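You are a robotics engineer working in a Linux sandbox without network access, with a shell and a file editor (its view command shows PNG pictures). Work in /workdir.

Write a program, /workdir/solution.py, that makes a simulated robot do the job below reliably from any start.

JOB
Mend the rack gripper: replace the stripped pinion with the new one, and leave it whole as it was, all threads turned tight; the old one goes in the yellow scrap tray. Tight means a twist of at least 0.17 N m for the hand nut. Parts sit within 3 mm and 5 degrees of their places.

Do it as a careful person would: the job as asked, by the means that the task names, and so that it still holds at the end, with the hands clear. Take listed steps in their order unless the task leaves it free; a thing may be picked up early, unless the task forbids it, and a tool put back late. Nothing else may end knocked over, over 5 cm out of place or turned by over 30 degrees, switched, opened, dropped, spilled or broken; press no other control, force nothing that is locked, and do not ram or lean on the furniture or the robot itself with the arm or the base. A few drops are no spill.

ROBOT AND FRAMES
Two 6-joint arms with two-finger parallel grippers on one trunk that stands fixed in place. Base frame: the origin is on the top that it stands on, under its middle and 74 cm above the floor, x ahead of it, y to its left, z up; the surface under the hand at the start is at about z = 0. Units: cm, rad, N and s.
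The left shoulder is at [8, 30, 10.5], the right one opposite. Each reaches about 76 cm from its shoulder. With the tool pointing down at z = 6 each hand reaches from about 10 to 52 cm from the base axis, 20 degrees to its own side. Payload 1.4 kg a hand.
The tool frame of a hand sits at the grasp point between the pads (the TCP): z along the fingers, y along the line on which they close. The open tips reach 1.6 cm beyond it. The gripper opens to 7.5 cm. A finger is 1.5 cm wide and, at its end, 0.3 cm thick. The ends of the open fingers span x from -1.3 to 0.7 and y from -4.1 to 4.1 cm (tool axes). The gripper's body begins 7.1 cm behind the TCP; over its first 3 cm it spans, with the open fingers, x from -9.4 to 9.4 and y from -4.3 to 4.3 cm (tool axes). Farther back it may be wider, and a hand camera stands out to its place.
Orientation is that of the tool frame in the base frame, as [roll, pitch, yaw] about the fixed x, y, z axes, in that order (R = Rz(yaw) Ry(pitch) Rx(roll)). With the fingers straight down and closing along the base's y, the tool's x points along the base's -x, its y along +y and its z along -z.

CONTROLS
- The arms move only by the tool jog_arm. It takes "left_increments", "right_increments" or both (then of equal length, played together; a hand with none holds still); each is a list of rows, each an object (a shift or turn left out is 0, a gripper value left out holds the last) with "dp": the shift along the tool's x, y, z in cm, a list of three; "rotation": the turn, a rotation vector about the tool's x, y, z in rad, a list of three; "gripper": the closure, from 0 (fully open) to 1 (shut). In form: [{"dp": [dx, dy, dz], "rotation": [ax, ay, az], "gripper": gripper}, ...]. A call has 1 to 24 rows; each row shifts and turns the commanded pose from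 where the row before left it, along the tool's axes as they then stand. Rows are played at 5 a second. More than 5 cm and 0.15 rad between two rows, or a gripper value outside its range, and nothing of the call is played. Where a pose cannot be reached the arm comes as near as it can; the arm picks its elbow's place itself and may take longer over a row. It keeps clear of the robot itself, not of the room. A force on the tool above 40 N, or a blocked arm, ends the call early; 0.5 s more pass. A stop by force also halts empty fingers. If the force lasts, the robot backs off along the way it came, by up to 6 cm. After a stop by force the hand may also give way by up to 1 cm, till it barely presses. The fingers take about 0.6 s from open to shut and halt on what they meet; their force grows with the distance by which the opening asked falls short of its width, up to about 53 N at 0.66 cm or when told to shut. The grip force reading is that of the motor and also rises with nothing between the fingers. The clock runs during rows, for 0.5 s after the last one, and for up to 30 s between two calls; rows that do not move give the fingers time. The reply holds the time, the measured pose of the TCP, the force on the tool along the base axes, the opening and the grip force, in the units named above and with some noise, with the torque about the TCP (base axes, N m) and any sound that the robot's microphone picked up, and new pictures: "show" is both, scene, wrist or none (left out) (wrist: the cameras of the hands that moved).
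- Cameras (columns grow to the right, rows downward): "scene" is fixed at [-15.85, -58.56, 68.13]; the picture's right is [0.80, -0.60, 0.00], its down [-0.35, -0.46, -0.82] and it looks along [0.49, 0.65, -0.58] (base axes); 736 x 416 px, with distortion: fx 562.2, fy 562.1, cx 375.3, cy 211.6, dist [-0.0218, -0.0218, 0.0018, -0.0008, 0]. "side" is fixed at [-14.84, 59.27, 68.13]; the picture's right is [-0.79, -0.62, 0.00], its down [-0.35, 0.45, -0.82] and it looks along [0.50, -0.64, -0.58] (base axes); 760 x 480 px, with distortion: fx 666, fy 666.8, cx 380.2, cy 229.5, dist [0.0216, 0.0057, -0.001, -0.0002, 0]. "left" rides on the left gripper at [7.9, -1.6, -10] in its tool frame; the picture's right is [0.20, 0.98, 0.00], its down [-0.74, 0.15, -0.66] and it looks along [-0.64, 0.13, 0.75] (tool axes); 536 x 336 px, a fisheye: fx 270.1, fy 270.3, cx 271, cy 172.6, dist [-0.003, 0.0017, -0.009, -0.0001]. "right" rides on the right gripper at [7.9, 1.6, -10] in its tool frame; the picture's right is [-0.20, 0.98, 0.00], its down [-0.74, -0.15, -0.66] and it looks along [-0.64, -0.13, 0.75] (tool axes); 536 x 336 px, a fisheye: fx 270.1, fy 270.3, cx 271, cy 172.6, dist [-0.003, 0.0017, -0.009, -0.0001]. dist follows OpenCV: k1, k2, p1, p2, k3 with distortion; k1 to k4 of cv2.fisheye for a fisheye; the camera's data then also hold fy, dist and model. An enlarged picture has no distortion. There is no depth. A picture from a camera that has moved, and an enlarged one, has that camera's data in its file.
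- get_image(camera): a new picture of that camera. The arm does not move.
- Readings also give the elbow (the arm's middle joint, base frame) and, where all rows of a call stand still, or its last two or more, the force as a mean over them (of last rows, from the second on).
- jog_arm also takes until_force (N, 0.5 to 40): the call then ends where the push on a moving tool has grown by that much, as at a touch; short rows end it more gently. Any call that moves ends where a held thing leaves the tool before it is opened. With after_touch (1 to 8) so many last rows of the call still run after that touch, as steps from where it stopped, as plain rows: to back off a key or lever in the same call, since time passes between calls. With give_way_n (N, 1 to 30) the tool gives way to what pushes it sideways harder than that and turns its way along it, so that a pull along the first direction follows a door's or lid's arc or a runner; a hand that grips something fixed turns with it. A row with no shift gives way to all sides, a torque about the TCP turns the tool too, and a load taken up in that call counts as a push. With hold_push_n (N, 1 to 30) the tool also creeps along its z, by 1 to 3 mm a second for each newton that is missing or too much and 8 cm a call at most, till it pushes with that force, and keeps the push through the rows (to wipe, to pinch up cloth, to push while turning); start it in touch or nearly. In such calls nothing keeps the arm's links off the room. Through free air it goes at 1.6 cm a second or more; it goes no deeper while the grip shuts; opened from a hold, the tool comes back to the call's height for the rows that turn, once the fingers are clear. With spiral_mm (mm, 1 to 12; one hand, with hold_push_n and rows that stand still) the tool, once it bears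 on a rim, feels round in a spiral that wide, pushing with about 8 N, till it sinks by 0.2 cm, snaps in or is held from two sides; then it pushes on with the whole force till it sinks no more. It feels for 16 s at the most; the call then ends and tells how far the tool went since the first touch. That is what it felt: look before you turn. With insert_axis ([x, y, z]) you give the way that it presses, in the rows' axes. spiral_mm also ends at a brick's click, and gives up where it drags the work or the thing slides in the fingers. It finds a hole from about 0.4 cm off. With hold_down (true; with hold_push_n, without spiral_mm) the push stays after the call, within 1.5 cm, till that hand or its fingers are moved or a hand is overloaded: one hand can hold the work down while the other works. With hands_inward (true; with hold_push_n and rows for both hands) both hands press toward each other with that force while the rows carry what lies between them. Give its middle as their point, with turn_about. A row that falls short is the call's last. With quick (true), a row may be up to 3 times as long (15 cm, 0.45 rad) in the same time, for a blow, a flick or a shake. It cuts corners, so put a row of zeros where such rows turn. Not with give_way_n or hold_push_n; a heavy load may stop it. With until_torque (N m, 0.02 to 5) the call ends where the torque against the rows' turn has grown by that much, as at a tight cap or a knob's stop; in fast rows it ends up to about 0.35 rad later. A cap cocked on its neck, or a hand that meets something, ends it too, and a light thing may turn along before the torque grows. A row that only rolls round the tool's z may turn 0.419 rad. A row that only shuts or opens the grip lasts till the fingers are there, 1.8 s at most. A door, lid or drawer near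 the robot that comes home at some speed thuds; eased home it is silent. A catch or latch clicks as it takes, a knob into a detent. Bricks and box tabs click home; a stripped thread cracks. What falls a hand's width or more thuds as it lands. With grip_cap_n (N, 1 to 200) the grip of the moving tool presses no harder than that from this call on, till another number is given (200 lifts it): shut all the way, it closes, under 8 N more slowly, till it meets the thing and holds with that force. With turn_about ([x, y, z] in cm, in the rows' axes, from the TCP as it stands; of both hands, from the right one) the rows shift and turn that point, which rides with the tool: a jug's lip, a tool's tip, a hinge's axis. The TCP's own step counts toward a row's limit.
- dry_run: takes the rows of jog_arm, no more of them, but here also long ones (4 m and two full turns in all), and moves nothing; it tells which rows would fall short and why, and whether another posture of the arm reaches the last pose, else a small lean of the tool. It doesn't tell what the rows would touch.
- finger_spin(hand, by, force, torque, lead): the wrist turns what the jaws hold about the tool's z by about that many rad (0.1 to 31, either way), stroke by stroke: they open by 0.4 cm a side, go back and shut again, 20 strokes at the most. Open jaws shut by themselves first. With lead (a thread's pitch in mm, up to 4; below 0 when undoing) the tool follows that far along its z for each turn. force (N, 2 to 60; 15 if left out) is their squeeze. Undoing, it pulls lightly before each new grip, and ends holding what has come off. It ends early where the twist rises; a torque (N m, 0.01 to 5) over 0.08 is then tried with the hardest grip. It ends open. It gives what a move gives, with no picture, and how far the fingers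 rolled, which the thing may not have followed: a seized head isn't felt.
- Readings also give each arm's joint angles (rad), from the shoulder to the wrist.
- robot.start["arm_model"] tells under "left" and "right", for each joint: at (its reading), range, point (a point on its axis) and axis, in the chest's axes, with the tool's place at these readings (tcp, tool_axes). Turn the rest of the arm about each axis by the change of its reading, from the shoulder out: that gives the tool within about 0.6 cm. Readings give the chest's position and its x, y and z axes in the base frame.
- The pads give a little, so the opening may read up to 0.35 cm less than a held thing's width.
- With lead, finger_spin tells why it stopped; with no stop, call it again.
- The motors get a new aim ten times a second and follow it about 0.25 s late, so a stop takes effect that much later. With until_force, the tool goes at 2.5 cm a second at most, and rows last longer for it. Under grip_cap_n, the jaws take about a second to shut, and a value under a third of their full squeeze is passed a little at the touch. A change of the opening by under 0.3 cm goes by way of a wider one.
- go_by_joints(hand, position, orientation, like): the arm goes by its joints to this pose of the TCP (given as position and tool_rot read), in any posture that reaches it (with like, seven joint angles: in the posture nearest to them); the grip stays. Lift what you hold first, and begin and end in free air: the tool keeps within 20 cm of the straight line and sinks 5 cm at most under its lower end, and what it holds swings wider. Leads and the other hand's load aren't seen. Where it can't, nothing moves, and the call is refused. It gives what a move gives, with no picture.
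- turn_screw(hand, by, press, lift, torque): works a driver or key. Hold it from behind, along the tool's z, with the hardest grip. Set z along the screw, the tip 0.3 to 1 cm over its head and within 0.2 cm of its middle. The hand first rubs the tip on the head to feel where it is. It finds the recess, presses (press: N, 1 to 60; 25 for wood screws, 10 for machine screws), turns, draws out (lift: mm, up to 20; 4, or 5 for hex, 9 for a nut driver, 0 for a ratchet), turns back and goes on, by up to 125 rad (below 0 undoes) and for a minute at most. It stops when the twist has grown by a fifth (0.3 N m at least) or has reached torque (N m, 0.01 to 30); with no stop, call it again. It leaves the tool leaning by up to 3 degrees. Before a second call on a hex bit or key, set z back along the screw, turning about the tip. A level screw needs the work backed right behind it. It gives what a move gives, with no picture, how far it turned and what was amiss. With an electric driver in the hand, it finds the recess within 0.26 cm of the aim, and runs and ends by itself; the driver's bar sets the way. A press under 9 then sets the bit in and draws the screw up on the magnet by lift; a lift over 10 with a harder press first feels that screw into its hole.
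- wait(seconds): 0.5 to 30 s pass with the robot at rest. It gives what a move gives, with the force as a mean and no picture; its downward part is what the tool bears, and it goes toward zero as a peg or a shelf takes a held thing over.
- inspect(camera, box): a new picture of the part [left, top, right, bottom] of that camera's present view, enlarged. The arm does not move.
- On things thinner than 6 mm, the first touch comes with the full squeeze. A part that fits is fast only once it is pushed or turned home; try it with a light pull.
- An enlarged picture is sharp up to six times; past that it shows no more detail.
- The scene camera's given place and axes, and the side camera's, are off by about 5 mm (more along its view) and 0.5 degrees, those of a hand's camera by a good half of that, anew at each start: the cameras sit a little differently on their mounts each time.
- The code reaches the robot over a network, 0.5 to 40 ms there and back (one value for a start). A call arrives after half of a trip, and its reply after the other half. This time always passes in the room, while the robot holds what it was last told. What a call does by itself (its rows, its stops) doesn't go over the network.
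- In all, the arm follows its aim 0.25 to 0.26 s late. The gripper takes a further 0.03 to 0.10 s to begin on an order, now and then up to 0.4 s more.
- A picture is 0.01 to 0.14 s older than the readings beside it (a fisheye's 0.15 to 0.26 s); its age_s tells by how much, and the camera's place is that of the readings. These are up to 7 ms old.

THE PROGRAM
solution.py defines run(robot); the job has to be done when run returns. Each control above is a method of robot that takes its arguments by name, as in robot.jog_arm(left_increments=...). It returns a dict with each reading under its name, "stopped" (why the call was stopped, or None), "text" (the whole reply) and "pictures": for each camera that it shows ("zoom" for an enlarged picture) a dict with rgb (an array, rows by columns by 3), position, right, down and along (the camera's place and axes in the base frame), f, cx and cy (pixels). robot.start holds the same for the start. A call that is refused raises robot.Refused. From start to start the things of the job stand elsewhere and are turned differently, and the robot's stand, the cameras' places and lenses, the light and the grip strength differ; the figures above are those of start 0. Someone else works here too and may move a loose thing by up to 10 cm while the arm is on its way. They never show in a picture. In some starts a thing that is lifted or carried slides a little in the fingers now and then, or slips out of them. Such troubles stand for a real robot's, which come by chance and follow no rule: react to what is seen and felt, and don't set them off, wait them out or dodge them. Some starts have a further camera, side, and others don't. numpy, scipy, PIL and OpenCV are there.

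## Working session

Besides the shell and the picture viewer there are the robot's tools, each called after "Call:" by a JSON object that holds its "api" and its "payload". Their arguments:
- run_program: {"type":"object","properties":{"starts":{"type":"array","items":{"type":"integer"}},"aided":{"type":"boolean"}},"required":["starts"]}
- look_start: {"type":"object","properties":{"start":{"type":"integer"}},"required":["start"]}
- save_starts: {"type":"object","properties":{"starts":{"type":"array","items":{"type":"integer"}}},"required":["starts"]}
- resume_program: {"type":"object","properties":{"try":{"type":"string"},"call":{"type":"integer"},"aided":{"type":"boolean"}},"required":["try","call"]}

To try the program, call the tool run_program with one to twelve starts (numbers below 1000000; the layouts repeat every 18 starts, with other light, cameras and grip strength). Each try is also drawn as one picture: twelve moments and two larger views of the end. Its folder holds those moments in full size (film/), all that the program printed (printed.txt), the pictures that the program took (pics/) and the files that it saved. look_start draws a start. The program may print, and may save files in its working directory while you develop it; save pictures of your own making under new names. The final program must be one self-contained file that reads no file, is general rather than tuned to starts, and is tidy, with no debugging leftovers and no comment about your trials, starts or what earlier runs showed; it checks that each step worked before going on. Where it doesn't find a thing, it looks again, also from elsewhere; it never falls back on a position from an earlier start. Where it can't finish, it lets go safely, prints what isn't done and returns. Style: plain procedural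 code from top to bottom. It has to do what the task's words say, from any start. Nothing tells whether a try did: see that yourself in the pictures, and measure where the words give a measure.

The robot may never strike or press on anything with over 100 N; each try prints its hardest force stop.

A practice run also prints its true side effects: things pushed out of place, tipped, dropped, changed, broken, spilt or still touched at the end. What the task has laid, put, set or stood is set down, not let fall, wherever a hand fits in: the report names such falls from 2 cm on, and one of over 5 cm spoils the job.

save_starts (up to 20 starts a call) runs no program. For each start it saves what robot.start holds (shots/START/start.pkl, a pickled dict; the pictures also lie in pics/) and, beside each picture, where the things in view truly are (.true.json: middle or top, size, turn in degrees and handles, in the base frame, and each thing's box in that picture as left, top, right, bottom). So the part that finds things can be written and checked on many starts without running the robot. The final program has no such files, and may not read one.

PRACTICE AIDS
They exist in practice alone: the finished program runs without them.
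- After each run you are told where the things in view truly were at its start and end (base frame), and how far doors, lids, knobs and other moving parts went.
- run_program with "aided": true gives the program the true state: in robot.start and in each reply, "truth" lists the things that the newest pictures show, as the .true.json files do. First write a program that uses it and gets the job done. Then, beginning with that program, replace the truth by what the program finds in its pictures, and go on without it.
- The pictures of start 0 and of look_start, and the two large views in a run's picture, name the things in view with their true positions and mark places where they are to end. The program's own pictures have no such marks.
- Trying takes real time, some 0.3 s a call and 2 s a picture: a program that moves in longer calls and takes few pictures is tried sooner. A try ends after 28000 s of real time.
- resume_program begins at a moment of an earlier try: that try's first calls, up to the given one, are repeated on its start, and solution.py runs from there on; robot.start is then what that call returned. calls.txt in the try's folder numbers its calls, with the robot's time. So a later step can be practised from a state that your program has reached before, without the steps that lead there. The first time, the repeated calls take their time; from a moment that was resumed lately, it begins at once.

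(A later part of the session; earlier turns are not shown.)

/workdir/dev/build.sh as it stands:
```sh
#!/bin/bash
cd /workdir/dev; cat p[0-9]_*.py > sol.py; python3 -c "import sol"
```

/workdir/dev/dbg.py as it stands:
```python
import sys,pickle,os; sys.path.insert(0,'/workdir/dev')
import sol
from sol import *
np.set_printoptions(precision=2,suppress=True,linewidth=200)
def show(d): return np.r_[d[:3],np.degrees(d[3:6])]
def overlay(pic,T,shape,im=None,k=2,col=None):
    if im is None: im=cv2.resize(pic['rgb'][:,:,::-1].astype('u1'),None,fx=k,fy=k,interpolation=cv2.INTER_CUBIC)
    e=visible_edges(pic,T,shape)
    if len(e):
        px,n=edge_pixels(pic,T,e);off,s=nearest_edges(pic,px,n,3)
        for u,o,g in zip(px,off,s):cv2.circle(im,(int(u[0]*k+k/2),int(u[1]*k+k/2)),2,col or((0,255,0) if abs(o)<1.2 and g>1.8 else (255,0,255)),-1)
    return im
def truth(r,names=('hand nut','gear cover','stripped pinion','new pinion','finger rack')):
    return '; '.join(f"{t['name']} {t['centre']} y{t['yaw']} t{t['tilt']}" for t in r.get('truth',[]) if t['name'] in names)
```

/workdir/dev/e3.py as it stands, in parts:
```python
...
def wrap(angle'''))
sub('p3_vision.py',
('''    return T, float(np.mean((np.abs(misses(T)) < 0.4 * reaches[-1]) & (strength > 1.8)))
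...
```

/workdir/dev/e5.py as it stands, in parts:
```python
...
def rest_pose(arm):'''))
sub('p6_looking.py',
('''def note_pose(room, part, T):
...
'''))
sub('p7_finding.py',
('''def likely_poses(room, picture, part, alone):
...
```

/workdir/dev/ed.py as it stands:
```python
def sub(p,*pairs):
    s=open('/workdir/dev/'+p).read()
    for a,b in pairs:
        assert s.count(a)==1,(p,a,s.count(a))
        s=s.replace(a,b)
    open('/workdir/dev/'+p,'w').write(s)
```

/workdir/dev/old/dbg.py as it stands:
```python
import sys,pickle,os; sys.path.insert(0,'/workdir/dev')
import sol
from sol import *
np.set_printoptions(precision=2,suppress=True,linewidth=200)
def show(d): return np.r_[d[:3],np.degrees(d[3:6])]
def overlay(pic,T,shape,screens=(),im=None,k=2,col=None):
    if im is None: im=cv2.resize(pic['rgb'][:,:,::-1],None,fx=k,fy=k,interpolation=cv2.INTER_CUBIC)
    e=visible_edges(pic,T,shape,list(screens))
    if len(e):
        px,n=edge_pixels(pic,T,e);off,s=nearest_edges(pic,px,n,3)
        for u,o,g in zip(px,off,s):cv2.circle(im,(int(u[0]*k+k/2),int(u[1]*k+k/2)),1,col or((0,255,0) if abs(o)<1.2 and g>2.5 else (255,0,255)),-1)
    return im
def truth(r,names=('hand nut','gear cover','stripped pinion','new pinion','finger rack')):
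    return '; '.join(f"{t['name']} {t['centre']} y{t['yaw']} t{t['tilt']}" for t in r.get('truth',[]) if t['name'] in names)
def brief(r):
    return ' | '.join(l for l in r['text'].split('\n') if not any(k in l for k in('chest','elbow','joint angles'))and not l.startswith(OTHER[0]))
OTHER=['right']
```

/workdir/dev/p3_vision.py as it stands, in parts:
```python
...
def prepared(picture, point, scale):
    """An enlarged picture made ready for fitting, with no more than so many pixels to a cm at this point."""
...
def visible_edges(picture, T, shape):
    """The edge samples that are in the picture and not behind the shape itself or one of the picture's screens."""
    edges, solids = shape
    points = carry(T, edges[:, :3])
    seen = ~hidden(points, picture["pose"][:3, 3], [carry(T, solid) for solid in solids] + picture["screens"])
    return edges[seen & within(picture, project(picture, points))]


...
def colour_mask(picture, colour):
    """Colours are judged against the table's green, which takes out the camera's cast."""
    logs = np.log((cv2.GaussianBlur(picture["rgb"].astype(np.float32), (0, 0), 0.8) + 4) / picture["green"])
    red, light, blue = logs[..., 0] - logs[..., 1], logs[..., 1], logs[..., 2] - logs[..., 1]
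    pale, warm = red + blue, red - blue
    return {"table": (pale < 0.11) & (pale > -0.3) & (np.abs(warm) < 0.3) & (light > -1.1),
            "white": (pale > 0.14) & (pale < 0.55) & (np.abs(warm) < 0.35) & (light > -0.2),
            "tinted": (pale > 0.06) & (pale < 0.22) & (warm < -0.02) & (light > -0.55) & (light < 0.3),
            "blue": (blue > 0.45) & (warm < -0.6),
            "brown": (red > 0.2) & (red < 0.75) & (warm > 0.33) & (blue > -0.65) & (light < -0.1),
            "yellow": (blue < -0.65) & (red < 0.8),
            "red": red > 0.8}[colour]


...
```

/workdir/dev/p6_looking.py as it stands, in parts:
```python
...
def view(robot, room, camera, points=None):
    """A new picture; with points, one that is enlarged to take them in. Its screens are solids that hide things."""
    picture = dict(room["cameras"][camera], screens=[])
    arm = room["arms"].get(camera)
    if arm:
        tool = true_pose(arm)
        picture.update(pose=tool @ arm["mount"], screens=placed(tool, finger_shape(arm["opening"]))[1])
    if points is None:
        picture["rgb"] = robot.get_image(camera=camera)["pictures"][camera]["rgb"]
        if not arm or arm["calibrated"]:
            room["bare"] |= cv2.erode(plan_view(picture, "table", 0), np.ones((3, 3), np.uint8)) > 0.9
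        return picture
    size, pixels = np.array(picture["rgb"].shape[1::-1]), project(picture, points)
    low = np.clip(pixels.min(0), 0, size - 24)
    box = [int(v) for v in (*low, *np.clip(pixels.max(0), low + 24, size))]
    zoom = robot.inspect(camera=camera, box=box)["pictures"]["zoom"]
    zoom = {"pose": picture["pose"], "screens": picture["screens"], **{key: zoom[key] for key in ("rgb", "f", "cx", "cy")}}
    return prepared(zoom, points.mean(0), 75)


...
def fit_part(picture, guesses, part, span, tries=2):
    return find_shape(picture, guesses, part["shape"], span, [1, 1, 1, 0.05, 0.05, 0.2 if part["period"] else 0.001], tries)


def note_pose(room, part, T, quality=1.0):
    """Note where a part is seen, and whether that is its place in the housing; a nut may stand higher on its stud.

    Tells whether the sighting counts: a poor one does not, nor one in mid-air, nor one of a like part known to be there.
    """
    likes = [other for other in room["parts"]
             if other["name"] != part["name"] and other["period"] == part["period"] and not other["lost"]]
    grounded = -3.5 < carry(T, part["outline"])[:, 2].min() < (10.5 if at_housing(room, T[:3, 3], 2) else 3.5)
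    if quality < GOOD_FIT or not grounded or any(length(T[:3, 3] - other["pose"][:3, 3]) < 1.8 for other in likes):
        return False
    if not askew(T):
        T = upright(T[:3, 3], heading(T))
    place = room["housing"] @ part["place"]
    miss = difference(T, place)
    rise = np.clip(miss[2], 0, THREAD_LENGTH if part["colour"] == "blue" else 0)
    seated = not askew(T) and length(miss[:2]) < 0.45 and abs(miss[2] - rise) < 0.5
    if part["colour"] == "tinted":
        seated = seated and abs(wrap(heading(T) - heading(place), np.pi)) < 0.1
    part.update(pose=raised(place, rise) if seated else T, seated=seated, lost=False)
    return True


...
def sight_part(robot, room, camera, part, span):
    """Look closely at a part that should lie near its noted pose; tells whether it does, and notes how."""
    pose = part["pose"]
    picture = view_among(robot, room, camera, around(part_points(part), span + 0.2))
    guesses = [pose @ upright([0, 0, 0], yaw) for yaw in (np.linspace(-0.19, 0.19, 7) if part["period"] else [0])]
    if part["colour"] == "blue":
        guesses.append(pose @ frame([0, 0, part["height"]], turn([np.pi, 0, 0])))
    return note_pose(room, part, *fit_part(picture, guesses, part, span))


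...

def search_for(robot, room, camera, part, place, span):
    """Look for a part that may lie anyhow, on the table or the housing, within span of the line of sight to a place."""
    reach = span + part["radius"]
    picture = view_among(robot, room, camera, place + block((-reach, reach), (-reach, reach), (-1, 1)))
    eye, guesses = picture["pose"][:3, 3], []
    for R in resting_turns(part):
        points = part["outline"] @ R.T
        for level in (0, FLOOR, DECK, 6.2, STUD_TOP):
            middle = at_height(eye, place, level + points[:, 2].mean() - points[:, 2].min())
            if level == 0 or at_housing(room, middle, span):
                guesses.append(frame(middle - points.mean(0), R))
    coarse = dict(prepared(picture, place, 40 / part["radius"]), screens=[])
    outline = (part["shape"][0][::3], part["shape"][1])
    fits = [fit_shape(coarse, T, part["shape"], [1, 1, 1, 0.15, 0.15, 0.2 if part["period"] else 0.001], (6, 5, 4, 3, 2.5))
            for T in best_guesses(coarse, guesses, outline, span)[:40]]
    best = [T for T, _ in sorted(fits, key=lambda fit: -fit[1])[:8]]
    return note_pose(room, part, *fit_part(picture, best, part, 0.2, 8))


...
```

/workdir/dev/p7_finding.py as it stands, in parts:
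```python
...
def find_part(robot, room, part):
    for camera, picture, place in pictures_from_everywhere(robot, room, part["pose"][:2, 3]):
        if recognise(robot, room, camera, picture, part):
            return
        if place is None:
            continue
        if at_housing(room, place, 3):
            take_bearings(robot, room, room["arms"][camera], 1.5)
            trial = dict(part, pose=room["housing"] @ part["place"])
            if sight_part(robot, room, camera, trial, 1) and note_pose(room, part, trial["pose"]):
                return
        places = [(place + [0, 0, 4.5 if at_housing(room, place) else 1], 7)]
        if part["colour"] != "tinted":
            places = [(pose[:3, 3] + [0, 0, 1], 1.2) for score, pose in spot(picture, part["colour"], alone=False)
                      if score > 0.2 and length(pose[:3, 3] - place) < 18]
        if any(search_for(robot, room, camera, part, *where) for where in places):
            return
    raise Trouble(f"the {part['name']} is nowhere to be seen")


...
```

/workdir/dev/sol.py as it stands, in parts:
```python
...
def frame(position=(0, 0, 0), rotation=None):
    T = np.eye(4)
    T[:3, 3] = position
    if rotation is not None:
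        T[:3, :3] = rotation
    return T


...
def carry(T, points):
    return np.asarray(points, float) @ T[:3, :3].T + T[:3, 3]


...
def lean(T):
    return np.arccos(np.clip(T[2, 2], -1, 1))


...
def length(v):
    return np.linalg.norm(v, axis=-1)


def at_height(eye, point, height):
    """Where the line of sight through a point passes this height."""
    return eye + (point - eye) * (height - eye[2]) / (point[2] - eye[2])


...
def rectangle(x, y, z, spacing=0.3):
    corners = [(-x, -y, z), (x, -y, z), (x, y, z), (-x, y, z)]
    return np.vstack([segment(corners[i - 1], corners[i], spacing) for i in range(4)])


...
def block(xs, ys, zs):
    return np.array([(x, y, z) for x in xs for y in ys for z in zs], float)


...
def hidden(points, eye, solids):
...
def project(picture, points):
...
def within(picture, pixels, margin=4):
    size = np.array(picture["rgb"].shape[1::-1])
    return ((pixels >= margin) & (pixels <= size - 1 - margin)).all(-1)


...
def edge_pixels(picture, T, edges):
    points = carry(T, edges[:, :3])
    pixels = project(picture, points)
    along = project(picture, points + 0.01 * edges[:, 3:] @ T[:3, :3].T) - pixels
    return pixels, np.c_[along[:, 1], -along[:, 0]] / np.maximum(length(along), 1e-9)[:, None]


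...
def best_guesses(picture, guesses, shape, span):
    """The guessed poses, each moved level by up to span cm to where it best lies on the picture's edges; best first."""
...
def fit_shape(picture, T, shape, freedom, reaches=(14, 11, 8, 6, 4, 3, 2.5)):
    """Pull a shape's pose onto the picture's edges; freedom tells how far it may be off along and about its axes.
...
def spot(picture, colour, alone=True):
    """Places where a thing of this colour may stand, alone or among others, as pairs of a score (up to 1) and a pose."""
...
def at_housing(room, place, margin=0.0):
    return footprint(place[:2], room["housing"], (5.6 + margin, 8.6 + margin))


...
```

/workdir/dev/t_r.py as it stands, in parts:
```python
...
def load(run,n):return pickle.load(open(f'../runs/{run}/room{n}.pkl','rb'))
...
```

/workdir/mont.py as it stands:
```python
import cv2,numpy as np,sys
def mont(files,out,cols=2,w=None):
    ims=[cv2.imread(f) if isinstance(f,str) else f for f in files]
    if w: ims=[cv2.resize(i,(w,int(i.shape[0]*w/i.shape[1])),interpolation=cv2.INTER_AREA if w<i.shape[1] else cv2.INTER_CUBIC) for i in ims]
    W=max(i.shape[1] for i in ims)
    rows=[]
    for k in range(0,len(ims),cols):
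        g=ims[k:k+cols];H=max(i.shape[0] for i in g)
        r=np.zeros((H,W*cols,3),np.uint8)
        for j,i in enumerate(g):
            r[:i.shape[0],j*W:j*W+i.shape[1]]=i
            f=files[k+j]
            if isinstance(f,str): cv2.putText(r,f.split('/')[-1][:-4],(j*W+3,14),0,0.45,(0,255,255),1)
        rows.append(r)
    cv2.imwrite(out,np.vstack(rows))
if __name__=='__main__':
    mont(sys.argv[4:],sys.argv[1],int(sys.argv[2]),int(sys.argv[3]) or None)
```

```bash
cd /workdir/dev; mkdir -p old/v23; cp p*.py sol.py old/v23/; cat > t_spot2.py <<'E'
from dbg import *
import glob,re
old=sol.colour_mask
def new(picture,colour):
    if colour!='tinted':return old(picture,colour)
    logs = np.log((cv2.GaussianBlur(picture["rgb"].astype(np.float32), (0, 0), 0.8) + 4) / picture["green"])
    red, light, blue = logs[..., 0] - logs[..., 1], logs[..., 1], logs[..., 2] - logs[..., 1]
    return eval(sys.argv[1])
out={}
for d in sorted(glob.glob('/workdir/runs/02[01]_*')):
    t=open(d+'/log.txt').read()
    if '!!!!!' in t:continue
    a=int(re.search(r'^\s*(\d+).*===== take_off cover',t,re.M)[1]);b=int(re.search(r'^\s*(\d+).*===== fit_in new',t,re.M)[1])
    room=pickle.load(open(f'{d}/room{a}.pkl','rb'));C=room['parts'][2]['pose']
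    for f in glob.glob(d+'/t*.pkl'):
        n=int(f.split('/t')[-1][:-4])
        if not a<n<b:continue
        p=pickle.load(open(f,'rb'));kind='hand' if p.get('model')=='fisheye' else 'fixed'
        if not within(p,project(p,carry(C,block((-4.4,4.4),(-2.8,2.8),[0])))).all():continue
        r=[]
        for fn in(old,new):
            sol.colour_mask=fn;s=spot(p,'tinted');hit=[(k,x[0]) for k,x in enumerate(s) if length(x[1][:2,3]-C[:2,3])<2.5]
            r.append('%d %.2f false %.2f'%(*(hit[0] if hit else(9,0)),max(x[0] for x in s if length(x[1][:2,3]-C[:2,3])>2.5)))
        print(d[14:],n,kind,' | '.join(r))
E
python3 t_spot2.py "(blue+.6*red>.05)&(blue>.045+.4*np.minimum(red,.15))&(blue<.28)&(light>-.62)&(light<.5)&(red<.5)"
```

```text
020_start19 124 fixed 0 0.28 false 0.20 | 1 0.28 false 0.29
020_start20 135 fixed 0 0.38 false 0.24 | 0 0.40 false 0.25
020_start24 155 hand 3 0.05 false 0.14 | 0 0.28 false 0.19
020_start24 143 fixed 1 0.35 false 0.41 | 1 0.36 false 0.40
020_start26 137 fixed 9 0.00 false 0.33 | 9 0.00 false 0.38
020_start28 139 fixed 0 0.35 false 0.08 | 0 0.35 false 0.28
020_start29 155 hand 9 0.00 false 0.32 | 9 0.00 false 0.39
020_start29 138 fixed 0 0.26 false 0.23 | 0 0.28 false 0.27
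020_start31 128 fixed 1 0.27 false 0.35 | 1 0.29 false 0.50
020_start34 131 fixed 0 0.43 false 0.09 | 0 0.44 false 0.18
020_start43 141 fixed 1 0.50 false 0.53 | 1 0.50 false 0.57
021_start18 140 fixed 1 0.23 false 0.25 | 2 0.25 false 0.41
021_start21 132 fixed 0 0.12 false 0.12 | 9 0.00 false 0.21
021_start22 141 fixed 0 0.21 false 0.17 | 3 0.22 false 0.36
021_start27 134 fixed 0 0.36 false 0.17 | 0 0.37 false 0.37
021_start29 161 hand 9 0.00 false 0.33 | 9 0.00 false 0.38
021_start29 142 fixed 0 0.27 false 0.23 | 0 0.28 false 0.27
021_start30 128 fixed 0 0.42 false 0.25 | 0 0.43 false 0.41
021_start31 135 fixed 1 0.30 false 0.33 | 1 0.32 false 0.50
021_start33 154 hand 0 0.65 false 0.12 | 0 0.73 false 0.14
021_start33 138 fixed 0 0.42 false 0.30 | 1 0.44 false 0.46
021_start36 140 fixed 9 0.00 false 0.41 | 9 0.00 false 0.48
```

```bash
cd /workdir/dev; cat > /tmp/m.py <<'E'
import pickle,numpy as np
D=pickle.load(open('/tmp/veil.pkl','rb'))
for e in("(blue > 0.045 + np.abs(np.minimum(red, 0.15)) / 2) & (blue < 0.28) & (np.abs(light) < 0.62) & (red < 0.5)","(blue > 0.04 + np.abs(np.minimum(red, 0.15)) / 2) & (blue < 0.3) & (np.abs(light) < 0.7) & (red < 0.55)","(blue > 0.035 + np.abs(np.minimum(red, 0.15)) / 2) & (blue < 0.3) & (np.abs(light) < 0.7) & (red < 0.55)"):
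  f=lambda X:eval(e,dict(np=np,red=X[:,0],light=X[:,1],blue=X[:,2])).mean()
  for up in(0,1):
    i=np.array([f(d[4]) for d in D if d[3]==up]);o=np.array([f(d[5]) for d in D if d[3]==up])
    print(up,len(i),'in',np.sort(i)[:6].round(2),'out',np.percentile(o,[10,50,90,100]).round(2))
E
python3 /tmp/m.py
```

```text
0 104 in [0.25 0.29 0.32 0.95 0.98 0.98] out [0.   0.   0.   0.13]
1 21 in [0.96 0.98 0.98 0.98 0.99 0.99] out [0.04 0.1  0.18 0.42]
0 104 in [0.39 0.4  0.44 0.99 0.99 1.  ] out [0.   0.   0.01 0.3 ]
1 21 in [0.97 0.98 0.98 0.98 0.99 0.99] out [0.08 0.17 0.22 0.44]
0 104 in [0.51 0.54 0.56 1.   1.   1.  ] out [0.   0.   0.01 0.3 ]
1 21 in [0.97 0.98 0.98 0.99 0.99 0.99] out [0.09 0.17 0.22 0.45]
```

```bash
cd /workdir/dev; cat > /tmp/m.py <<'E'
import sys; sys.path.insert(0,'/workdir/dev'); sys.path.insert(0,'/workdir')
from t_veil import *
from mont import mont
D=pickle.load(open('/tmp/veil.pkl','rb'))
e="(blue > 0.04 + np.abs(np.minimum(red, 0.15)) / 2) & (blue < 0.3) & (np.abs(light) < 0.7) & (red < 0.55)"
f=lambda X:eval(e,dict(np=np,red=X[:,0],light=X[:,1],blue=X[:,2])).mean()
ims=[]
for d in sorted(D,key=lambda d:f(d[4]))[:4]:
    room=pickle.load(open(sorted(glob.glob(d[0]+'/room*.pkl'))[0],'rb'))
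    print(d[:4],np.median(d[4],0),np.median(d[5],0),room['cameras'][d[2]]['green'])
    ims.append(f'{d[0]}/f{d[1]:03d}.jpg')
print(np.percentile([np.median(d[4],0)-np.median(d[5],0) for d in D if not d[3]],[0,10,50,90,100],axis=0))
print(np.percentile([np.median(d[5],0) for d in D if not d[3]],[0,10,50,90,100],axis=0))
print(np.percentile([np.median(d[4],0) for d in D if not d[3]],[0,10,50,90,100],axis=0))
mont(ims,'/workdir/v/a.png',4,350)
E
python3 /tmp/m.py
```

```text
('/workdir/runs/020_start19', 193, 'right', np.False_) [ 0.03 -0.23  0.05] [ 0.01 -0.16 -0.03] [103. 140. 132.]
('/workdir/runs/020_start19', 123, 'right', np.False_) [ 0.04 -0.38  0.06] [ 0.01 -0.3  -0.04] [103. 140. 132.]
('/workdir/runs/020_start19', 195, 'right', np.False_) [ 0.04 -0.3   0.06] [ 0.01 -0.24 -0.03] [103. 140. 132.]
('/workdir/runs/020_start28', 229, 'left', np.True_) [0.05 0.24 0.17] [ 0.12 -0.35  0.12] [147. 185. 170.]
[[-0.04 -0.19  0.08]
 [-0.02 -0.13  0.09]
 [ 0.   -0.06  0.1 ]
 [ 0.03  0.02  0.11]
 [ 0.05  0.21  0.12]]
[[-0.05 -0.4  -0.04]
 [-0.04 -0.24 -0.02]
 [-0.02 -0.08  0.  ]
 [ 0.    0.05  0.02]
 [ 0.04  0.26  0.04]]
[[-0.06 -0.38  0.05]
 [-0.04 -0.26  0.08]
 [-0.02 -0.16  0.1 ]
 [ 0.03  0.01  0.12]
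 [ 0.04  0.25  0.13]]
```

View /workdir/v/a.png

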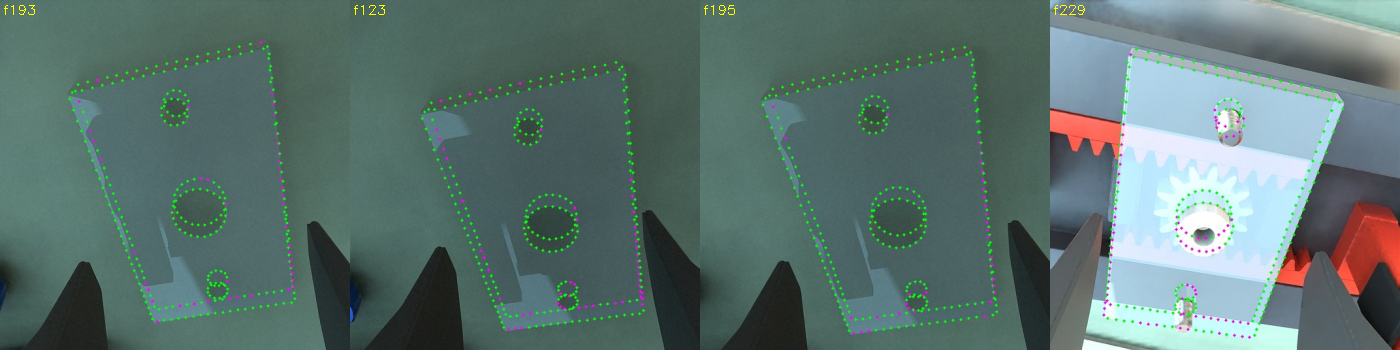

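```bash
cd /workdir/dev; cat > /tmp/e.py <<'E'
import sys; sys.path.insert(0,'/workdir/dev')
from ed import sub
sub('p3_vision.py',('''            "tinted": (pale > 0.06) & (pale < 0.22) & (warm < -0.02) & (light > -0.55) & (light < 0.3),
''','''            "tinted": (blue > np.maximum(0.045 - 0.6 * red, 0.65 * np.minimum(red, 0.15))) & (blue < 0.3)
            & (red < 0.55) & (np.abs(light) < 0.7),
'''))
sub('p6_looking.py',('''    zoom = {"pose": picture["pose"], "screens": picture["screens"], **{key: zoom[key] for key in ("rgb", "f", "cx", "cy")}}
    return prepared(zoom, points.mean(0), 75)
''','''    zoom = {key: zoom[key] for key in ("rgb", "f", "cx", "cy")}
    return prepared(dict(zoom, **{key: picture[key] for key in ("pose", "screens", "green")}), points.mean(0), 75)
'''))
E
python3 /tmp/e.py; bash build.sh
cat > t_cov.py <<'E'
from dbg import *
import glob,re,time
FACE=np.r_[rectangle(4.0,2.4,.4,.6),rectangle(2.3,1.4,.4,.6)]
def shown(p,T):
    e=visible_edges(p,T,(FACE,[]));ray=p['pose'][:3,3]-T[:3,3]
    if not len(e):return 0,0,0
    u,v=project(p,carry(T,e[:,:3])).round().astype(int).T
    return len(e)/len(FACE),abs(T[:3,2]@ray)/length(ray),colour_mask(p,'tinted')[v,u].mean()
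def cases(pat,what='search|sight'):
  for d in sorted(glob.glob('/workdir/runs/'+pat)):
    t=open(d+'/log.txt').read();room=pickle.load(open(sorted(glob.glob(d+'/room*.pkl'))[0],'rb'))
    for m in re.finditer(r'^\s*(\d+)\s+\d+\s+(%s) (\w+) cover (.*)true \[(.*)\] y(\S+) t(\d+)'%what,t,re.M):
        n=int(m[1])
        if not os.path.exists(f'{d}/f{n:03d}.pkl'):continue
        p,g,r,tru=pickle.load(open(f'{d}/f{n:03d}.pkl','rb'));p['green']=room['cameras'][m[3]]['green']
        yield d[14:],n,m[2],m[3],p,r,np.array(eval(m[5])),int(m[7])
if __name__=='__main__':
  rows=[]
  for d,n,kind,c,p,r,C,tilt in cases(sys.argv[1]):
    if r[1]<.45:continue
    T=r[0];miss=length(carry(T,[0,0,.4])-C);dt=abs(min(np.degrees(lean(T)),180-np.degrees(lean(T)))-min(tilt,180-tilt))
    rows.append((miss<2.5 and dt<8,'%s %d %s %s q%.2f miss %.1f dt %.0f seen %.2f cos %.2f tint %.2f'%(d,n,kind,c,r[1],miss,dt,*shown(p,T)),*shown(p,T),r[1]))
  good=np.array([r[2:] for r in rows if r[0]]);print(len(good),'true: seen',np.sort(good[:,0])[:6],'area',np.sort(good[:,0]*good[:,1])[:6],'tint',np.sort(good[:,2])[:6],'q',np.sort(good[:,3])[:6])
  for r in rows:
    if not r[0]:print(r[1])
E
python3 t_cov.py '02[013]_*'
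```

```text
209 true: seen [0.51 0.54 0.56 0.63 0.69 0.72] area [0.31 0.43 0.43 0.44 0.54 0.57] tint [0.56 0.78 0.78 0.83 0.96 0.96] q [0.46 0.46 0.54 0.54 0.54 0.55]
020_start21 129 search left q0.93 miss 17.7 dt 53 seen 0.94 cos 0.01 tint 0.00
023_start0 130 search left q0.58 miss 14.8 dt 32 seen 1.00 cos 0.02 tint 0.97
023_start0 142 search left q0.47 miss 8.7 dt 1 seen 0.44 cos 0.99 tint 0.27
023_start0 166 search left q0.60 miss 11.1 dt 12 seen 1.00 cos 0.01 tint 0.46
023_start0 172 search left q0.57 miss 10.5 dt 9 seen 1.00 cos 0.01 tint 0.24
023_start0 178 search left q0.57 miss 10.6 dt 9 seen 1.00 cos 0.01 tint 0.43
023_start0 184 search left q0.57 miss 10.7 dt 9 seen 1.00 cos 0.01 tint 0.34
023_start0 190 search left q0.58 miss 11.4 dt 9 seen 1.00 cos 0.01 tint 0.53
023_start0 200 search right q0.81 miss 6.7 dt 7 seen 0.12 cos 0.01 tint 1.00
023_start0 210 search left q0.60 miss 8.4 dt 36 seen 1.00 cos 0.15 tint 0.57
023_start0 219 search left q0.85 miss 8.2 dt 29 seen 0.34 cos 0.00 tint 0.00
023_start0 226 sight left q0.55 miss 6.7 dt 34 seen 0.40 cos 0.22 tint 0.59
023_start0 238 search left q0.57 miss 8.6 dt 23 seen 0.88 cos 0.14 tint 0.00
023_start0 249 search left q0.75 miss 11.7 dt 23 seen 0.81 cos 0.00 tint 0.98
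023_start0 260 search left q0.53 miss 10.1 dt 25 seen 0.68 cos 0.03 tint 0.00
023_start0 267 search left q0.68 miss 10.5 dt 38 seen 1.00 cos 0.00 tint 1.00
023_start0 272 sight left q0.49 miss 2.5 dt 38 seen 0.00 cos 0.00 tint 0.00
023_start0 294 search left q0.82 miss 7.0 dt 1 seen 0.12 cos 0.27 tint 1.00
023_start0 307 sight left q0.61 miss 2.7 dt 39 seen 0.07 cos 0.61 tint 0.80
023_start1 242 search right q0.47 miss 11.1 dt 31 seen 0.35 cos 0.26 tint 0.00
023_start1 250 search right q0.70 miss 11.1 dt 59 seen 1.00 cos 0.10 tint 0.00
023_start1 256 search right q0.46 miss 13.2 dt 40 seen 1.00 cos 0.17 tint 0.00
023_start1 265 search left q0.77 miss 7.9 dt 50 seen 1.00 cos 0.02 tint 0.00
023_start1 280 search left q0.66 miss 17.9 dt 54 seen 1.00 cos 0.01 tint 0.01
023_start1 286 search left q0.80 miss 7.4 dt 37 seen 0.87 cos 0.01 tint 0.00
023_start1 288 sight scene q0.50 miss 2.8 dt 11 seen 1.00 cos 1.00 tint 1.00
023_start1 294 search left q0.68 miss 6.4 dt 56 seen 1.00 cos 0.04 tint 0.01
023_start1 300 search left q0.75 miss 11.0 dt 37 seen 0.85 cos 0.03 tint 0.00
023_start1 306 sight scene q0.47 miss 2.9 dt 11 seen 1.00 cos 1.00 tint 1.00
023_start1 312 search left q0.58 miss 15.4 dt 51 seen 1.00 cos 0.01 tint 0.16
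023_start1 316 search left q0.58 miss 8.9 dt 33 seen 0.66 cos 0.01 tint 0.00
023_start1 318 sight scene q0.52 miss 3.0 dt 12 seen 1.00 cos 1.00 tint 1.00
023_start1 324 sight scene q0.51 miss 2.9 dt 12 seen 1.00 cos 1.00 tint 1.00
023_start1 332 search right q0.70 miss 14.1 dt 54 seen 1.00 cos 0.04 tint 0.00
023_start1 338 sight scene q0.50 miss 2.9 dt 11 seen 1.00 cos 1.00 tint 1.00
023_start1 351 search right q0.60 miss 12.7 dt 41 seen 1.00 cos 0.04 tint 0.18
023_start1 358 search left q0.77 miss 15.8 dt 51 seen 1.00 cos 0.01 tint 0.00
023_start1 360 sight scene q0.49 miss 2.9 dt 12 seen 1.00 cos 1.00 tint 1.00
023_start1 365 search right q0.53 miss 31.4 dt 51 seen 1.00 cos 0.09 tint 0.00
023_start1 367 sight scene q0.48 miss 2.9 dt 11 seen 1.00 cos 1.00 tint 1.00
023_start1 372 search right q0.77 miss 13.1 dt 51 seen 1.00 cos 0.03 tint 0.00
023_start1 377 sight right q0.53 miss 14.9 dt 62 seen 0.57 cos 0.20 tint 0.44
023_start1 380 sight right q0.50 miss 14.4 dt 59 seen 0.53 cos 0.22 tint 0.42
023_start1 385 sight scene q0.46 miss 2.7 dt 11 seen 1.00 cos 1.00 tint 1.00
023_start1 392 search right q0.76 miss 11.8 dt 57 seen 0.00 cos 0.00 tint 0.00
023_start1 406 search right q0.48 miss 8.1 dt 35 seen 1.00 cos 0.18 tint 0.00
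023_start1 420 search right q0.61 miss 16.8 dt 53 seen 1.00 cos 0.13 tint 0.22
023_start1 425 sight scene q0.49 miss 2.9 dt 11 seen 1.00 cos 1.00 tint 1.00
023_start1 432 search right q0.48 miss 6.9 dt 55 seen 0.06 cos 0.00 tint 0.00
023_start1 438 search right q0.55 miss 18.7 dt 46 seen 1.00 cos 0.06 tint 0.38
023_start11 139 sight left q0.49 miss 11.3 dt 37 seen 0.00 cos 0.00 tint 0.00
023_start11 147 sight left q0.55 miss 12.2 dt 33 seen 0.00 cos 0.00 tint 0.00
023_start11 150 sight left q0.54 miss 12.2 dt 34 seen 0.18 cos 0.95 tint 0.00
023_start11 165 search left q0.48 miss 14.9 dt 29 seen 1.00 cos 0.19 tint 0.41
023_start11 187 search left q0.53 miss 12.4 dt 25 seen 0.97 cos 0.34 tint 0.82
023_start11 197 search left q0.47 miss 14.2 dt 26 seen 1.00 cos 0.07 tint 0.53
023_start11 202 sight left q0.71 miss 11.7 dt 33 seen 0.62 cos 0.05 tint 0.00
023_start11 205 sight left q0.64 miss 10.8 dt 30 seen 0.29 cos 0.20 tint 0.35
023_start11 208 sight left q0.51 miss 10.6 dt 26 seen 0.21 cos 0.20 tint 0.00
023_start11 227 search left q0.53 miss 16.9 dt 35 seen 1.00 cos 0.14 tint 0.59
023_start11 245 search left q0.65 miss 18.3 dt 30 seen 1.00 cos 0.05 tint 0.00
023_start11 255 search left q0.77 miss 12.1 dt 20 seen 1.00 cos 0.01 tint 0.63
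023_start11 266 search left q0.47 miss 6.0 dt 31 seen 1.00 cos 0.38 tint 0.00
023_start11 288 search right q0.50 miss 37.0 dt 3 seen 0.93 cos 0.97 tint 0.00
023_start11 296 search left q0.46 miss 36.1 dt 19 seen 1.00 cos 0.96 tint 0.25
023_start11 326 search left q0.57 miss 26.9 dt 32 seen 1.00 cos 0.03 tint 0.00
023_start11 337 search left q0.66 miss 27.1 dt 17 seen 1.00 cos 0.00 tint 0.00
023_start11 351 search left q0.52 miss 29.6 dt 21 seen 1.00 cos 0.03 tint 0.00
023_start11 369 search left q0.79 miss 12.5 dt 18 seen 1.00 cos 0.02 tint 0.60
023_start11 381 search left q0.47 miss 18.6 dt 25 seen 0.71 cos 0.08 tint 0.35
023_start11 385 sight left q0.49 miss 10.7 dt 35 seen 0.10 cos 0.63 tint 0.00
023_start11 430 search right q0.52 miss 17.5 dt 24 seen 1.00 cos 0.02 tint 0.01
023_start11 439 search left q0.65 miss 13.1 dt 20 seen 1.00 cos 0.02 tint 0.82
023_start11 450 search left q0.47 miss 4.2 dt 24 seen 1.00 cos 0.18 tint 0.00
023_start11 468 search left q0.89 miss 14.5 dt 34 seen 1.00 cos 0.01 tint 0.00
023_start11 477 search left q0.46 miss 8.9 dt 3 seen 1.00 cos 0.19 tint 0.00
023_start11 489 search left q0.49 miss 4.6 dt 30 seen 1.00 cos 0.27 tint 0.00
023_start11 502 search left q0.76 miss 7.9 dt 20 seen 1.00 cos 0.00 tint 0.00
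023_start17 135 search left q0.62 miss 18.7 dt 38 seen 1.00 cos 0.01 tint 0.00
023_start17 141 search left q0.54 miss 22.9 dt 15 seen 0.34 cos 0.43 tint 0.09
023_start17 155 search left q0.54 miss 7.2 dt 45 seen 1.00 cos 0.06 tint 0.34
023_start17 160 sight left q0.51 miss 9.8 dt 45 seen 1.00 cos 0.03 tint 0.59
023_start17 169 search left q0.52 miss 11.8 dt 45 seen 1.00 cos 0.00 tint 0.68
023_start17 174 search left q0.54 miss 17.9 dt 51 seen 1.00 cos 0.03 tint 0.00
023_start17 180 search left q0.67 miss 5.9 dt 56 seen 0.44 cos 0.05 tint 0.47
023_start17 188 search left q0.49 miss 11.6 dt 52 seen 1.00 cos 0.18 tint 0.82
023_start17 193 search left q0.54 miss 9.0 dt 39 seen 1.00 cos 0.03 tint 0.00
023_start17 207 search left q0.47 miss 3.8 dt 12 seen 0.31 cos 0.92 tint 0.71
023_start17 220 search left q0.46 miss 9.7 dt 51 seen 1.00 cos 0.14 tint 0.91
023_start17 225 search left q0.62 miss 11.4 dt 40 seen 1.00 cos 0.04 tint 0.00
023_start17 245 search left q0.73 miss 6.3 dt 41 seen 0.24 cos 0.00 tint 0.00
023_start17 257 sight left q0.48 miss 3.7 dt 20 seen 0.44 cos 0.77 tint 0.77
023_start17 278 sight left q0.46 miss 3.1 dt 22 seen 0.29 cos 0.78 tint 1.00
023_start17 293 search left q0.48 miss 16.1 dt 57 seen 1.00 cos 0.07 tint 0.71
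023_start17 298 search left q0.58 miss 7.5 dt 44 seen 0.18 cos 0.00 tint 0.00
023_start17 311 search left q0.62 miss 16.6 dt 40 seen 1.00 cos 0.01 tint 0.01
023_start17 325 search left q0.63 miss 2.2 dt 46 seen 0.91 cos 0.04 tint 0.52
023_start17 340 search left q0.46 miss 9.1 dt 30 seen 1.00 cos 0.27 tint 0.25
023_start17 346 search left q0.49 miss 6.5 dt 53 seen 0.88 cos 0.00 tint 0.32
023_start17 356 search left q0.45 miss 7.6 dt 45 seen 0.91 cos 0.33 tint 0.76
023_start17 366 search left q0.54 miss 8.5 dt 41 seen 0.99 cos 0.24 tint 0.45
023_start17 376 search left q0.50 miss 10.8 dt 49 seen 0.00 cos 0.00 tint 0.00
023_start17 380 sight left q0.55 miss 3.4 dt 21 seen 0.38 cos 0.81 tint 1.00
023_start17 388 sight left q0.55 miss 5.0 dt 16 seen 0.12 cos 0.78 tint 1.00
023_start17 400 search left q0.59 miss 3.6 dt 50 seen 0.97 cos 0.05 tint 0.44
023_start17 408 search left q0.52 miss 14.3 dt 66 seen 1.00 cos 0.02 tint 0.51
023_start17 419 search left q0.71 miss 5.6 dt 59 seen 0.46 cos 0.00 tint 0.29
023_start17 429 search left q0.49 miss 7.6 dt 57 seen 1.00 cos 0.23 tint 0.76
023_start3 135 search right q0.56 miss 20.8 dt 65 seen 1.00 cos 0.04 tint 0.00
023_start3 140 search right q0.46 miss 16.4 dt 58 seen 1.00 cos 0.13 tint 0.00
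023_start3 143 search right q0.70 miss 19.8 dt 57 seen 1.00 cos 0.03 tint 0.00
023_start3 153 search right q0.53 miss 20.7 dt 58 seen 1.00 cos 0.09 tint 0.00
023_start3 156 search right q0.74 miss 16.9 dt 52 seen 1.00 cos 0.02 tint 0.00
023_start3 162 search right q0.48 miss 9.9 dt 67 seen 1.00 cos 0.03 tint 0.51
023_start3 173 search right q0.51 miss 28.5 dt 56 seen 1.00 cos 0.02 tint 0.00
023_start3 182 search right q0.60 miss 26.8 dt 59 seen 1.00 cos 0.08 tint 0.00
023_start3 188 search right q0.64 miss 25.8 dt 58 seen 1.00 cos 0.01 tint 0.00
023_start3 192 search right q0.50 miss 19.1 dt 50 seen 1.00 cos 0.13 tint 0.00
023_start3 197 search right q0.68 miss 18.3 dt 59 seen 1.00 cos 0.00 tint 0.00
023_start3 205 search right q0.75 miss 11.5 dt 59 seen 0.19 cos 0.00 tint 1.00
023_start3 210 search right q0.73 miss 14.7 dt 57 seen 1.00 cos 0.02 tint 0.00
023_start3 219 search left q0.60 miss 14.5 dt 60 seen 1.00 cos 0.00 tint 1.00
023_start3 226 search right q0.55 miss 18.2 dt 56 seen 1.00 cos 0.09 tint 0.00
023_start3 232 search right q0.60 miss 21.0 dt 60 seen 1.00 cos 0.08 tint 0.00
023_start5 229 search right q0.53 miss 13.7 dt 52 seen 0.65 cos 0.04 tint 0.00
023_start7 131 search left q0.79 miss 17.0 dt 55 seen 0.75 cos 0.00 tint 0.02
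023_start7 155 search left q0.54 miss 15.1 dt 49 seen 0.38 cos 0.98 tint 0.04
023_start7 175 search left q0.62 miss 13.6 dt 36 seen 0.24 cos 0.33 tint 0.38
023_start7 184 search left q0.49 miss 23.2 dt 63 seen 1.00 cos 0.18 tint 0.06
023_start7 188 sight left q0.47 miss 23.7 dt 61 seen 1.00 cos 0.17 tint 0.00
023_start7 198 search left q0.61 miss 32.7 dt 57 seen 1.00 cos 0.01 tint 0.00
023_start7 203 search left q0.61 miss 13.8 dt 50 seen 1.00 cos 0.00 tint 0.12
023_start7 213 search left q0.72 miss 21.6 dt 53 seen 1.00 cos 0.01 tint 0.00
023_start7 221 search left q0.81 miss 23.6 dt 65 seen 1.00 cos 0.01 tint 0.00
023_start7 251 search left q0.77 miss 29.0 dt 61 seen 1.00 cos 0.02 tint 0.00
023_start7 267 search right q0.52 miss 46.3 dt 85 seen 1.00 cos 0.03 tint 0.00
023_start7 280 search right q0.72 miss 10.7 dt 65 seen 1.00 cos 0.02 tint 0.00
023_start7 284 search left q0.67 miss 24.8 dt 48 seen 1.00 cos 0.01 tint 0.00
023_start7 290 search left q0.51 miss 31.6 dt 60 seen 1.00 cos 0.03 tint 0.06
023_start7 294 search left q0.46 miss 24.3 dt 72 seen 1.00 cos 0.02 tint 0.00
023_start7 301 search left q0.54 miss 25.0 dt 67 seen 1.00 cos 0.01 tint 0.01
023_start7 467 search left q0.76 miss 8.5 dt 22 seen 0.10 cos 0.26 tint 1.00
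023_start7 476 sight left q0.71 miss 4.8 dt 10 seen 0.40 cos 0.81 tint 1.00
023_start7 487 search left q0.66 miss 7.9 dt 39 seen 1.00 cos 0.00 tint 0.82
023_start7 491 sight left q0.57 miss 8.5 dt 37 seen 1.00 cos 0.00 tint 0.00
023_start7 519 search left q0.65 miss 22.7 dt 31 seen 1.00 cos 0.00 tint 0.00
023_start7 532 search right q0.54 miss 12.9 dt 48 seen 1.00 cos 0.02 tint 0.00
023_start7 542 search left q0.72 miss 21.6 dt 42 seen 1.00 cos 0.01 tint 1.00
023_start7 559 search left q0.55 miss 33.0 dt 62 seen 0.13 cos 0.20 tint 0.00
023_start7 568 search left q0.48 miss 25.3 dt 44 seen 1.00 cos 0.03 tint 0.00
023_start7 580 search left q0.69 miss 34.4 dt 39 seen 1.00 cos 0.01 tint 0.00
023_start7 584 search left q0.62 miss 32.4 dt 37 seen 1.00 cos 0.01 tint 0.00
023_start7 590 search left q0.52 miss 34.0 dt 55 seen 0.26 cos 0.45 tint 0.00
023_start7 599 search left q0.59 miss 29.2 dt 40 seen 1.00 cos 0.01 tint 0.00
023_start7 619 search left q0.58 miss 28.1 dt 33 seen 0.87 cos 0.01 tint 0.00
023_start7 631 search left q0.52 miss 73.2 dt 17 seen 1.00 cos 0.00 tint 0.00
023_start7 640 search left q0.59 miss 68.8 dt 22 seen 1.00 cos 0.00 tint 0.00
023_start7 659 search left q0.64 miss 87.2 dt 4 seen 1.00 cos 0.01 tint 0.00
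023_start7 669 search left q0.52 miss 77.9 dt 3 seen 1.00 cos 0.01 tint 0.00
023_start7 677 search left q0.54 miss 96.2 dt 4 seen 1.00 cos 0.00 tint 0.00
023_start7 704 search left q0.53 miss 84.4 dt 3 seen 1.00 cos 0.01 tint 0.00
023_start7 731 search left q0.54 miss 77.9 dt 9 seen 1.00 cos 0.02 tint 0.00
```

```bash
cd /workdir/dev; cat > /tmp/e.py <<'E'
import sys; sys.path.insert(0,'/workdir/dev')
from ed import sub
sub('p6_looking.py',('''def note_pose(room, part, T, quality=1.0):''','''def facing(picture, T):
    """The cosine of the angle at which the camera sees a flat thing's face."""
    ray = picture["pose"][:3, 3] - T[:3, 3]
    return abs(T[:3, 2] @ ray) / length(ray)


def credible(picture, part, T, quality):
    """A fit of the clear cover counts in full only if much of its face is in view and shows its tint."""
    if part["colour"] == "tinted":
        face = np.r_[rectangle(4, 2.4, 0.4, 0.6), rectangle(2.3, 1.4, 0.4, 0.6)]
        u, v = edge_pixels(picture, T, visible_edges(picture, T, (face, [])))[0].astype(int).T
        quality *= min(facing(picture, T) * len(u) / len(face) / 0.45, 1)
        quality *= min(colour_mask(picture, "tinted")[v, u].sum() / (0.8 * len(u) + 1), 1)
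    return T, quality


def note_pose(room, part, T, quality=1.0):'''),
('''    return note_pose(room, part, *fit_part(picture, guesses, part, span))''','''    return note_pose(room, part, *credible(picture, part, *fit_part(picture, guesses, part, span)))'''),
('''            if level == 0 or at_housing(room, middle, span):
                guesses.append(frame(middle - points.mean(0), R))
    coarse = dict(prepared(picture, place, 40 / part["radius"]), screens=[])
    outline = (part["shape"][0][::3], part["shape"][1])
    fits = [fit_shape(coarse, T, part["shape"], [1, 1, 1, 0.15, 0.15, 0.2 if part["period"] else 0.001], (6, 5, 4, 3, 2.5))
            for T in best_guesses(coarse, guesses, outline, span)[:40]]
    best = [T for T, _ in sorted(fits, key=lambda fit: -fit[1])[:8]]
    return note_pose(room, part, *fit_part(picture, best, part, 0.2, 8))
''','''            T = frame(middle - points.mean(0), R)
            if (level == 0 or at_housing(room, middle, span)) and (part["colour"] != "tinted" or facing(picture, T) > 0.45):
                guesses.append(T)
    coarse = prepared(picture, place, 40 / part["radius"])
    starts = best_guesses(dict(coarse, screens=[]), guesses, (part["shape"][0][::3], part["shape"][1]), span)
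    freedom = [1, 1, 1, 0.15, 0.15, 0.2 if part["period"] else 0.001]
    starts = sorted(starts[:400], key=lambda T: -credible(coarse, part, T, 1)[1] )[:40]
    fits = [credible(coarse, part, *fit_shape(coarse, T, part["shape"], freedom, (6, 5, 4, 3, 2.5))) for T in starts]
    fits = [credible(picture, part, *fit_part(picture, [T], part, 0.2)) for T, _ in sorted(fits, key=lambda fit: -fit[1])[:6]]
    return note_pose(room, part, *max(fits, key=lambda fit: fit[1]))
'''))
sub('p7_finding.py',('''        places = [(place + [0, 0, 4.5 if at_housing(room, place) else 1], 7)]
        if part["colour"] != "tinted":
            places = [(pose[:3, 3] + [0, 0, 1], 1.2) for score, pose in spot(picture, part["colour"], alone=False)
                      if score > 0.2 and length(pose[:3, 3] - place) < 18]
        if any(search_for(robot, room, camera, part, *where) for where in places):
            return
''','''        for score, pose in spot(picture, part["colour"], alone=False):
            if score > 0.2 and length(pose[:3, 3] - place) < 18 and search_for(robot, room, camera, part, pose[:3, 3]):
                return
'''))
sub('p6_looking.py',('''def search_for(robot, room, camera, part, place, span):
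    """Look for a part that may lie anyhow, on the table or the housing, within span of the line of sight to a place."""
    reach = span + part["radius"]
''','''def search_for(robot, room, camera, part, place):
    """Look for a part that may lie anyhow, on the table or the housing, near the line of sight to a place on the table."""
    place, span = place + [0, 0, 1], max(1.2, 0.6 * part["radius"])
    reach = span + part["radius"]
'''))
E
python3 /tmp/e.py; bash build.sh
cat > t_srch.py <<'E'
from t_cov import *
import multiprocessing as mp
def one(c):
    d,n,kind,cam,p,r,C,tilt=c;t0=time.time()
    rooms=sorted(int(f.split('room')[-1][:-4]) for f in glob.glob(f'/workdir/runs/{d}/room*.pkl'))
    room=pickle.load(open(f'/workdir/runs/{d}/room{max(k for k in rooms if k<n)}.pkl','rb'));part=room['parts'][2];part['lost']=True
    px=project(p,C[None])[0]
    vis=within(p,px,30) and not hidden(C[None]+[[0,0,.5]],p['pose'][:3,3],p['screens'][:4])[0]
    def crop(robot,room,camera,points):
        q=project(p,points);lo=np.clip(q.min(0),0,500).astype(int);hi=np.clip(q.max(0),lo+24,536).astype(int);k=536/max(hi-lo)
        rgb=cv2.resize(p['rgb'][lo[1]:hi[1],lo[0]:hi[0]],None,fx=min(k,1.6),fy=min(k,1.6),interpolation=cv2.INTER_CUBIC);k=min(k,1.6)
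        return prepared(dict(p,rgb=rgb,f=p['f']*k,cx=(p['cx']-lo[0]+.5)*k-.5,cy=(p['cy']-lo[1]+.5)*k-.5),points.mean(0),75)
    sol.view_among=crop;got=[]
    def np_(room,part,T,q=1):got.append((T,q));return NP(room,part,T,q)
    sol.note_pose=np_;out=''
    for s,pose in spot(p,'tinted',False):
        if s>.2:
            ok=sol.search_for(None,room,cam,part,pose[:3,3]);T,q=got[-1];miss=length(carry(T,[0,0,.4])-C);dt=abs(min(np.degrees(lean(T)),180-np.degrees(lean(T)))-min(tilt,180-tilt))
            out+=' [s%.2f off %.0f q%.2f %s]'%(s,length(at_height(p['pose'][:3,3],C,.5)-pose[:3,3]),q,('HIT' if miss<2.5 and dt<10 else 'FALSE')+' %.1f %.0f'%(miss,dt) if ok else '')
            if ok:break
    return f'{d[9:]} {n} t{tilt} vis {int(vis)}{out} {time.time()-t0:.0f}s'
NP=sol.note_pose
if __name__=='__main__':
    cs=list(cases('023_*','search'));per={}
    cs=[c for c in cs if within(c[4],project(c[4],c[6][None])[0],30)]
    for c in cs:per.setdefault((c[0],tuple(c[6].round())),[]).append(c)
    cs=[c for v in per.values() for c in v[:int(sys.argv[1])]]
    with mp.Pool(2) as P:
        for l in P.imap(one,cs):print(l,flush=True)
E
OMP_NUM_THREADS=1 OPENBLAS_NUM_THREADS=1 timeout 570 python3 t_srch.py 3
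```

```text
0 130 t39 vis 1 [s0.46 off 5 q0.58 HIT 0.7 1] 9s
0 137 t39 vis 1 [s0.61 off 4 q0.34 ] [s0.55 off 33 q0.25 ] [s0.53 off 8 q0.55 FALSE 3.1 19] 21s
0 142 t39 vis 0 [s0.52 off 6 q0.36 ] [s0.51 off 8 q0.42 ] [s0.38 off 11 q0.20 ] [s0.33 off 14 q0.40 ] 28s
1 236 t167 vis 1 [s0.90 off 1 q0.86 HIT 0.6 1] 4s
1 242 t167 vis 1 [s0.93 off 1 q0.94 HIT 0.6 0] 3s
1 250 t167 vis 0 [s0.66 off 1 q0.80 HIT 0.6 1] 4s
11 135 t39 vis 1 [s0.71 off 2 q0.27 ] [s0.60 off 16 q0.33 ] [s0.49 off 13 q0.52 ] [s0.43 off 15 q0.18 ] 28s
11 165 t39 vis 1 [s0.64 off 18 q0.37 ] [s0.54 off 2 q0.39 ] [s0.44 off 14 q0.18 ] [s0.37 off 59 q0.00 ] 22s
11 182 t39 vis 1 [s0.67 off 56 q0.00 ] [s0.60 off 51 q0.00 ] [s0.52 off 19 q0.17 ] [s0.44 off 15 q0.21 ] 18s
17 130 t23 vis 1 [s0.46 off 8 q0.42 ] [s0.44 off 10 q0.25 ] [s0.42 off 5 q0.18 ] [s0.42 off 16 q0.35 ] 31s
17 135 t23 vis 1 [s0.63 off 4 q0.64 HIT 1.4 4] 7s
17 149 t23 vis 1 [s0.59 off 3 q0.46 FALSE 1.3 10] 8s
17 400 t15 vis 1 [s0.56 off 3 q0.78 HIT 0.9 1] 8s
17 408 t15 vis 1 [s0.58 off 21 q0.30 ] [s0.52 off 3 q0.60 HIT 1.0 0] 12s
17 413 t15 vis 1 [s0.63 off 3 q0.52 FALSE 0.9 30] 9s
3 135 t8 vis 1 [s0.83 off 1 q0.37 ] [s0.41 off 11 q0.25 ] [s0.40 off 16 q0.20 ] [s0.39 off 25 q0.42 ] 28s
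3 140 t8 vis 0 [s0.32 off 4 q0.25 ] [s0.21 off 7 q0.12 ] 11s
3 153 t8 vis 1 [s0.83 off 1 q0.39 ] [s0.32 off 25 q0.10 ] [s0.21 off 8 q0.22 ] [s0.20 off 5 q0.35 ] 23s
5 229 t11 vis 1 [s0.79 off 1 q0.68 HIT 0.5 1] 7s
7 131 t180 vis 1 [s0.89 off 1 q0.64 HIT 0.4 2] 4s
7 155 t180 vis 1 [s0.66 off 1 q0.63 HIT 0.2 0] 4s
7 169 t180 vis 1 [s0.60 off 1 q0.81 HIT 0.3 2] 3s
7 323 t180 vis 1 [s0.90 off 1 q0.49 HIT 0.4 5] 7s
7 336 t180 vis 1 [s0.90 off 1 q0.54 HIT 0.3 8] 6s
7 460 t161 vis 1 [s0.45 off 6 q0.37 ] [s0.45 off 33 q0.15 ] [s0.44 off 32 q0.47 ] [s0.42 off 2 q0.45 ] 29s
7 467 t161 vis 1 [s0.70 off 2 q0.46 HIT 0.7 0] 6s
7 487 t161 vis 1 [s0.47 off 2 q0.40 ] [s0.43 off 4 q0.38 ] [s0.38 off 9 q0.33 ] [s0.38 off 48 q0.00 ] 21s
```

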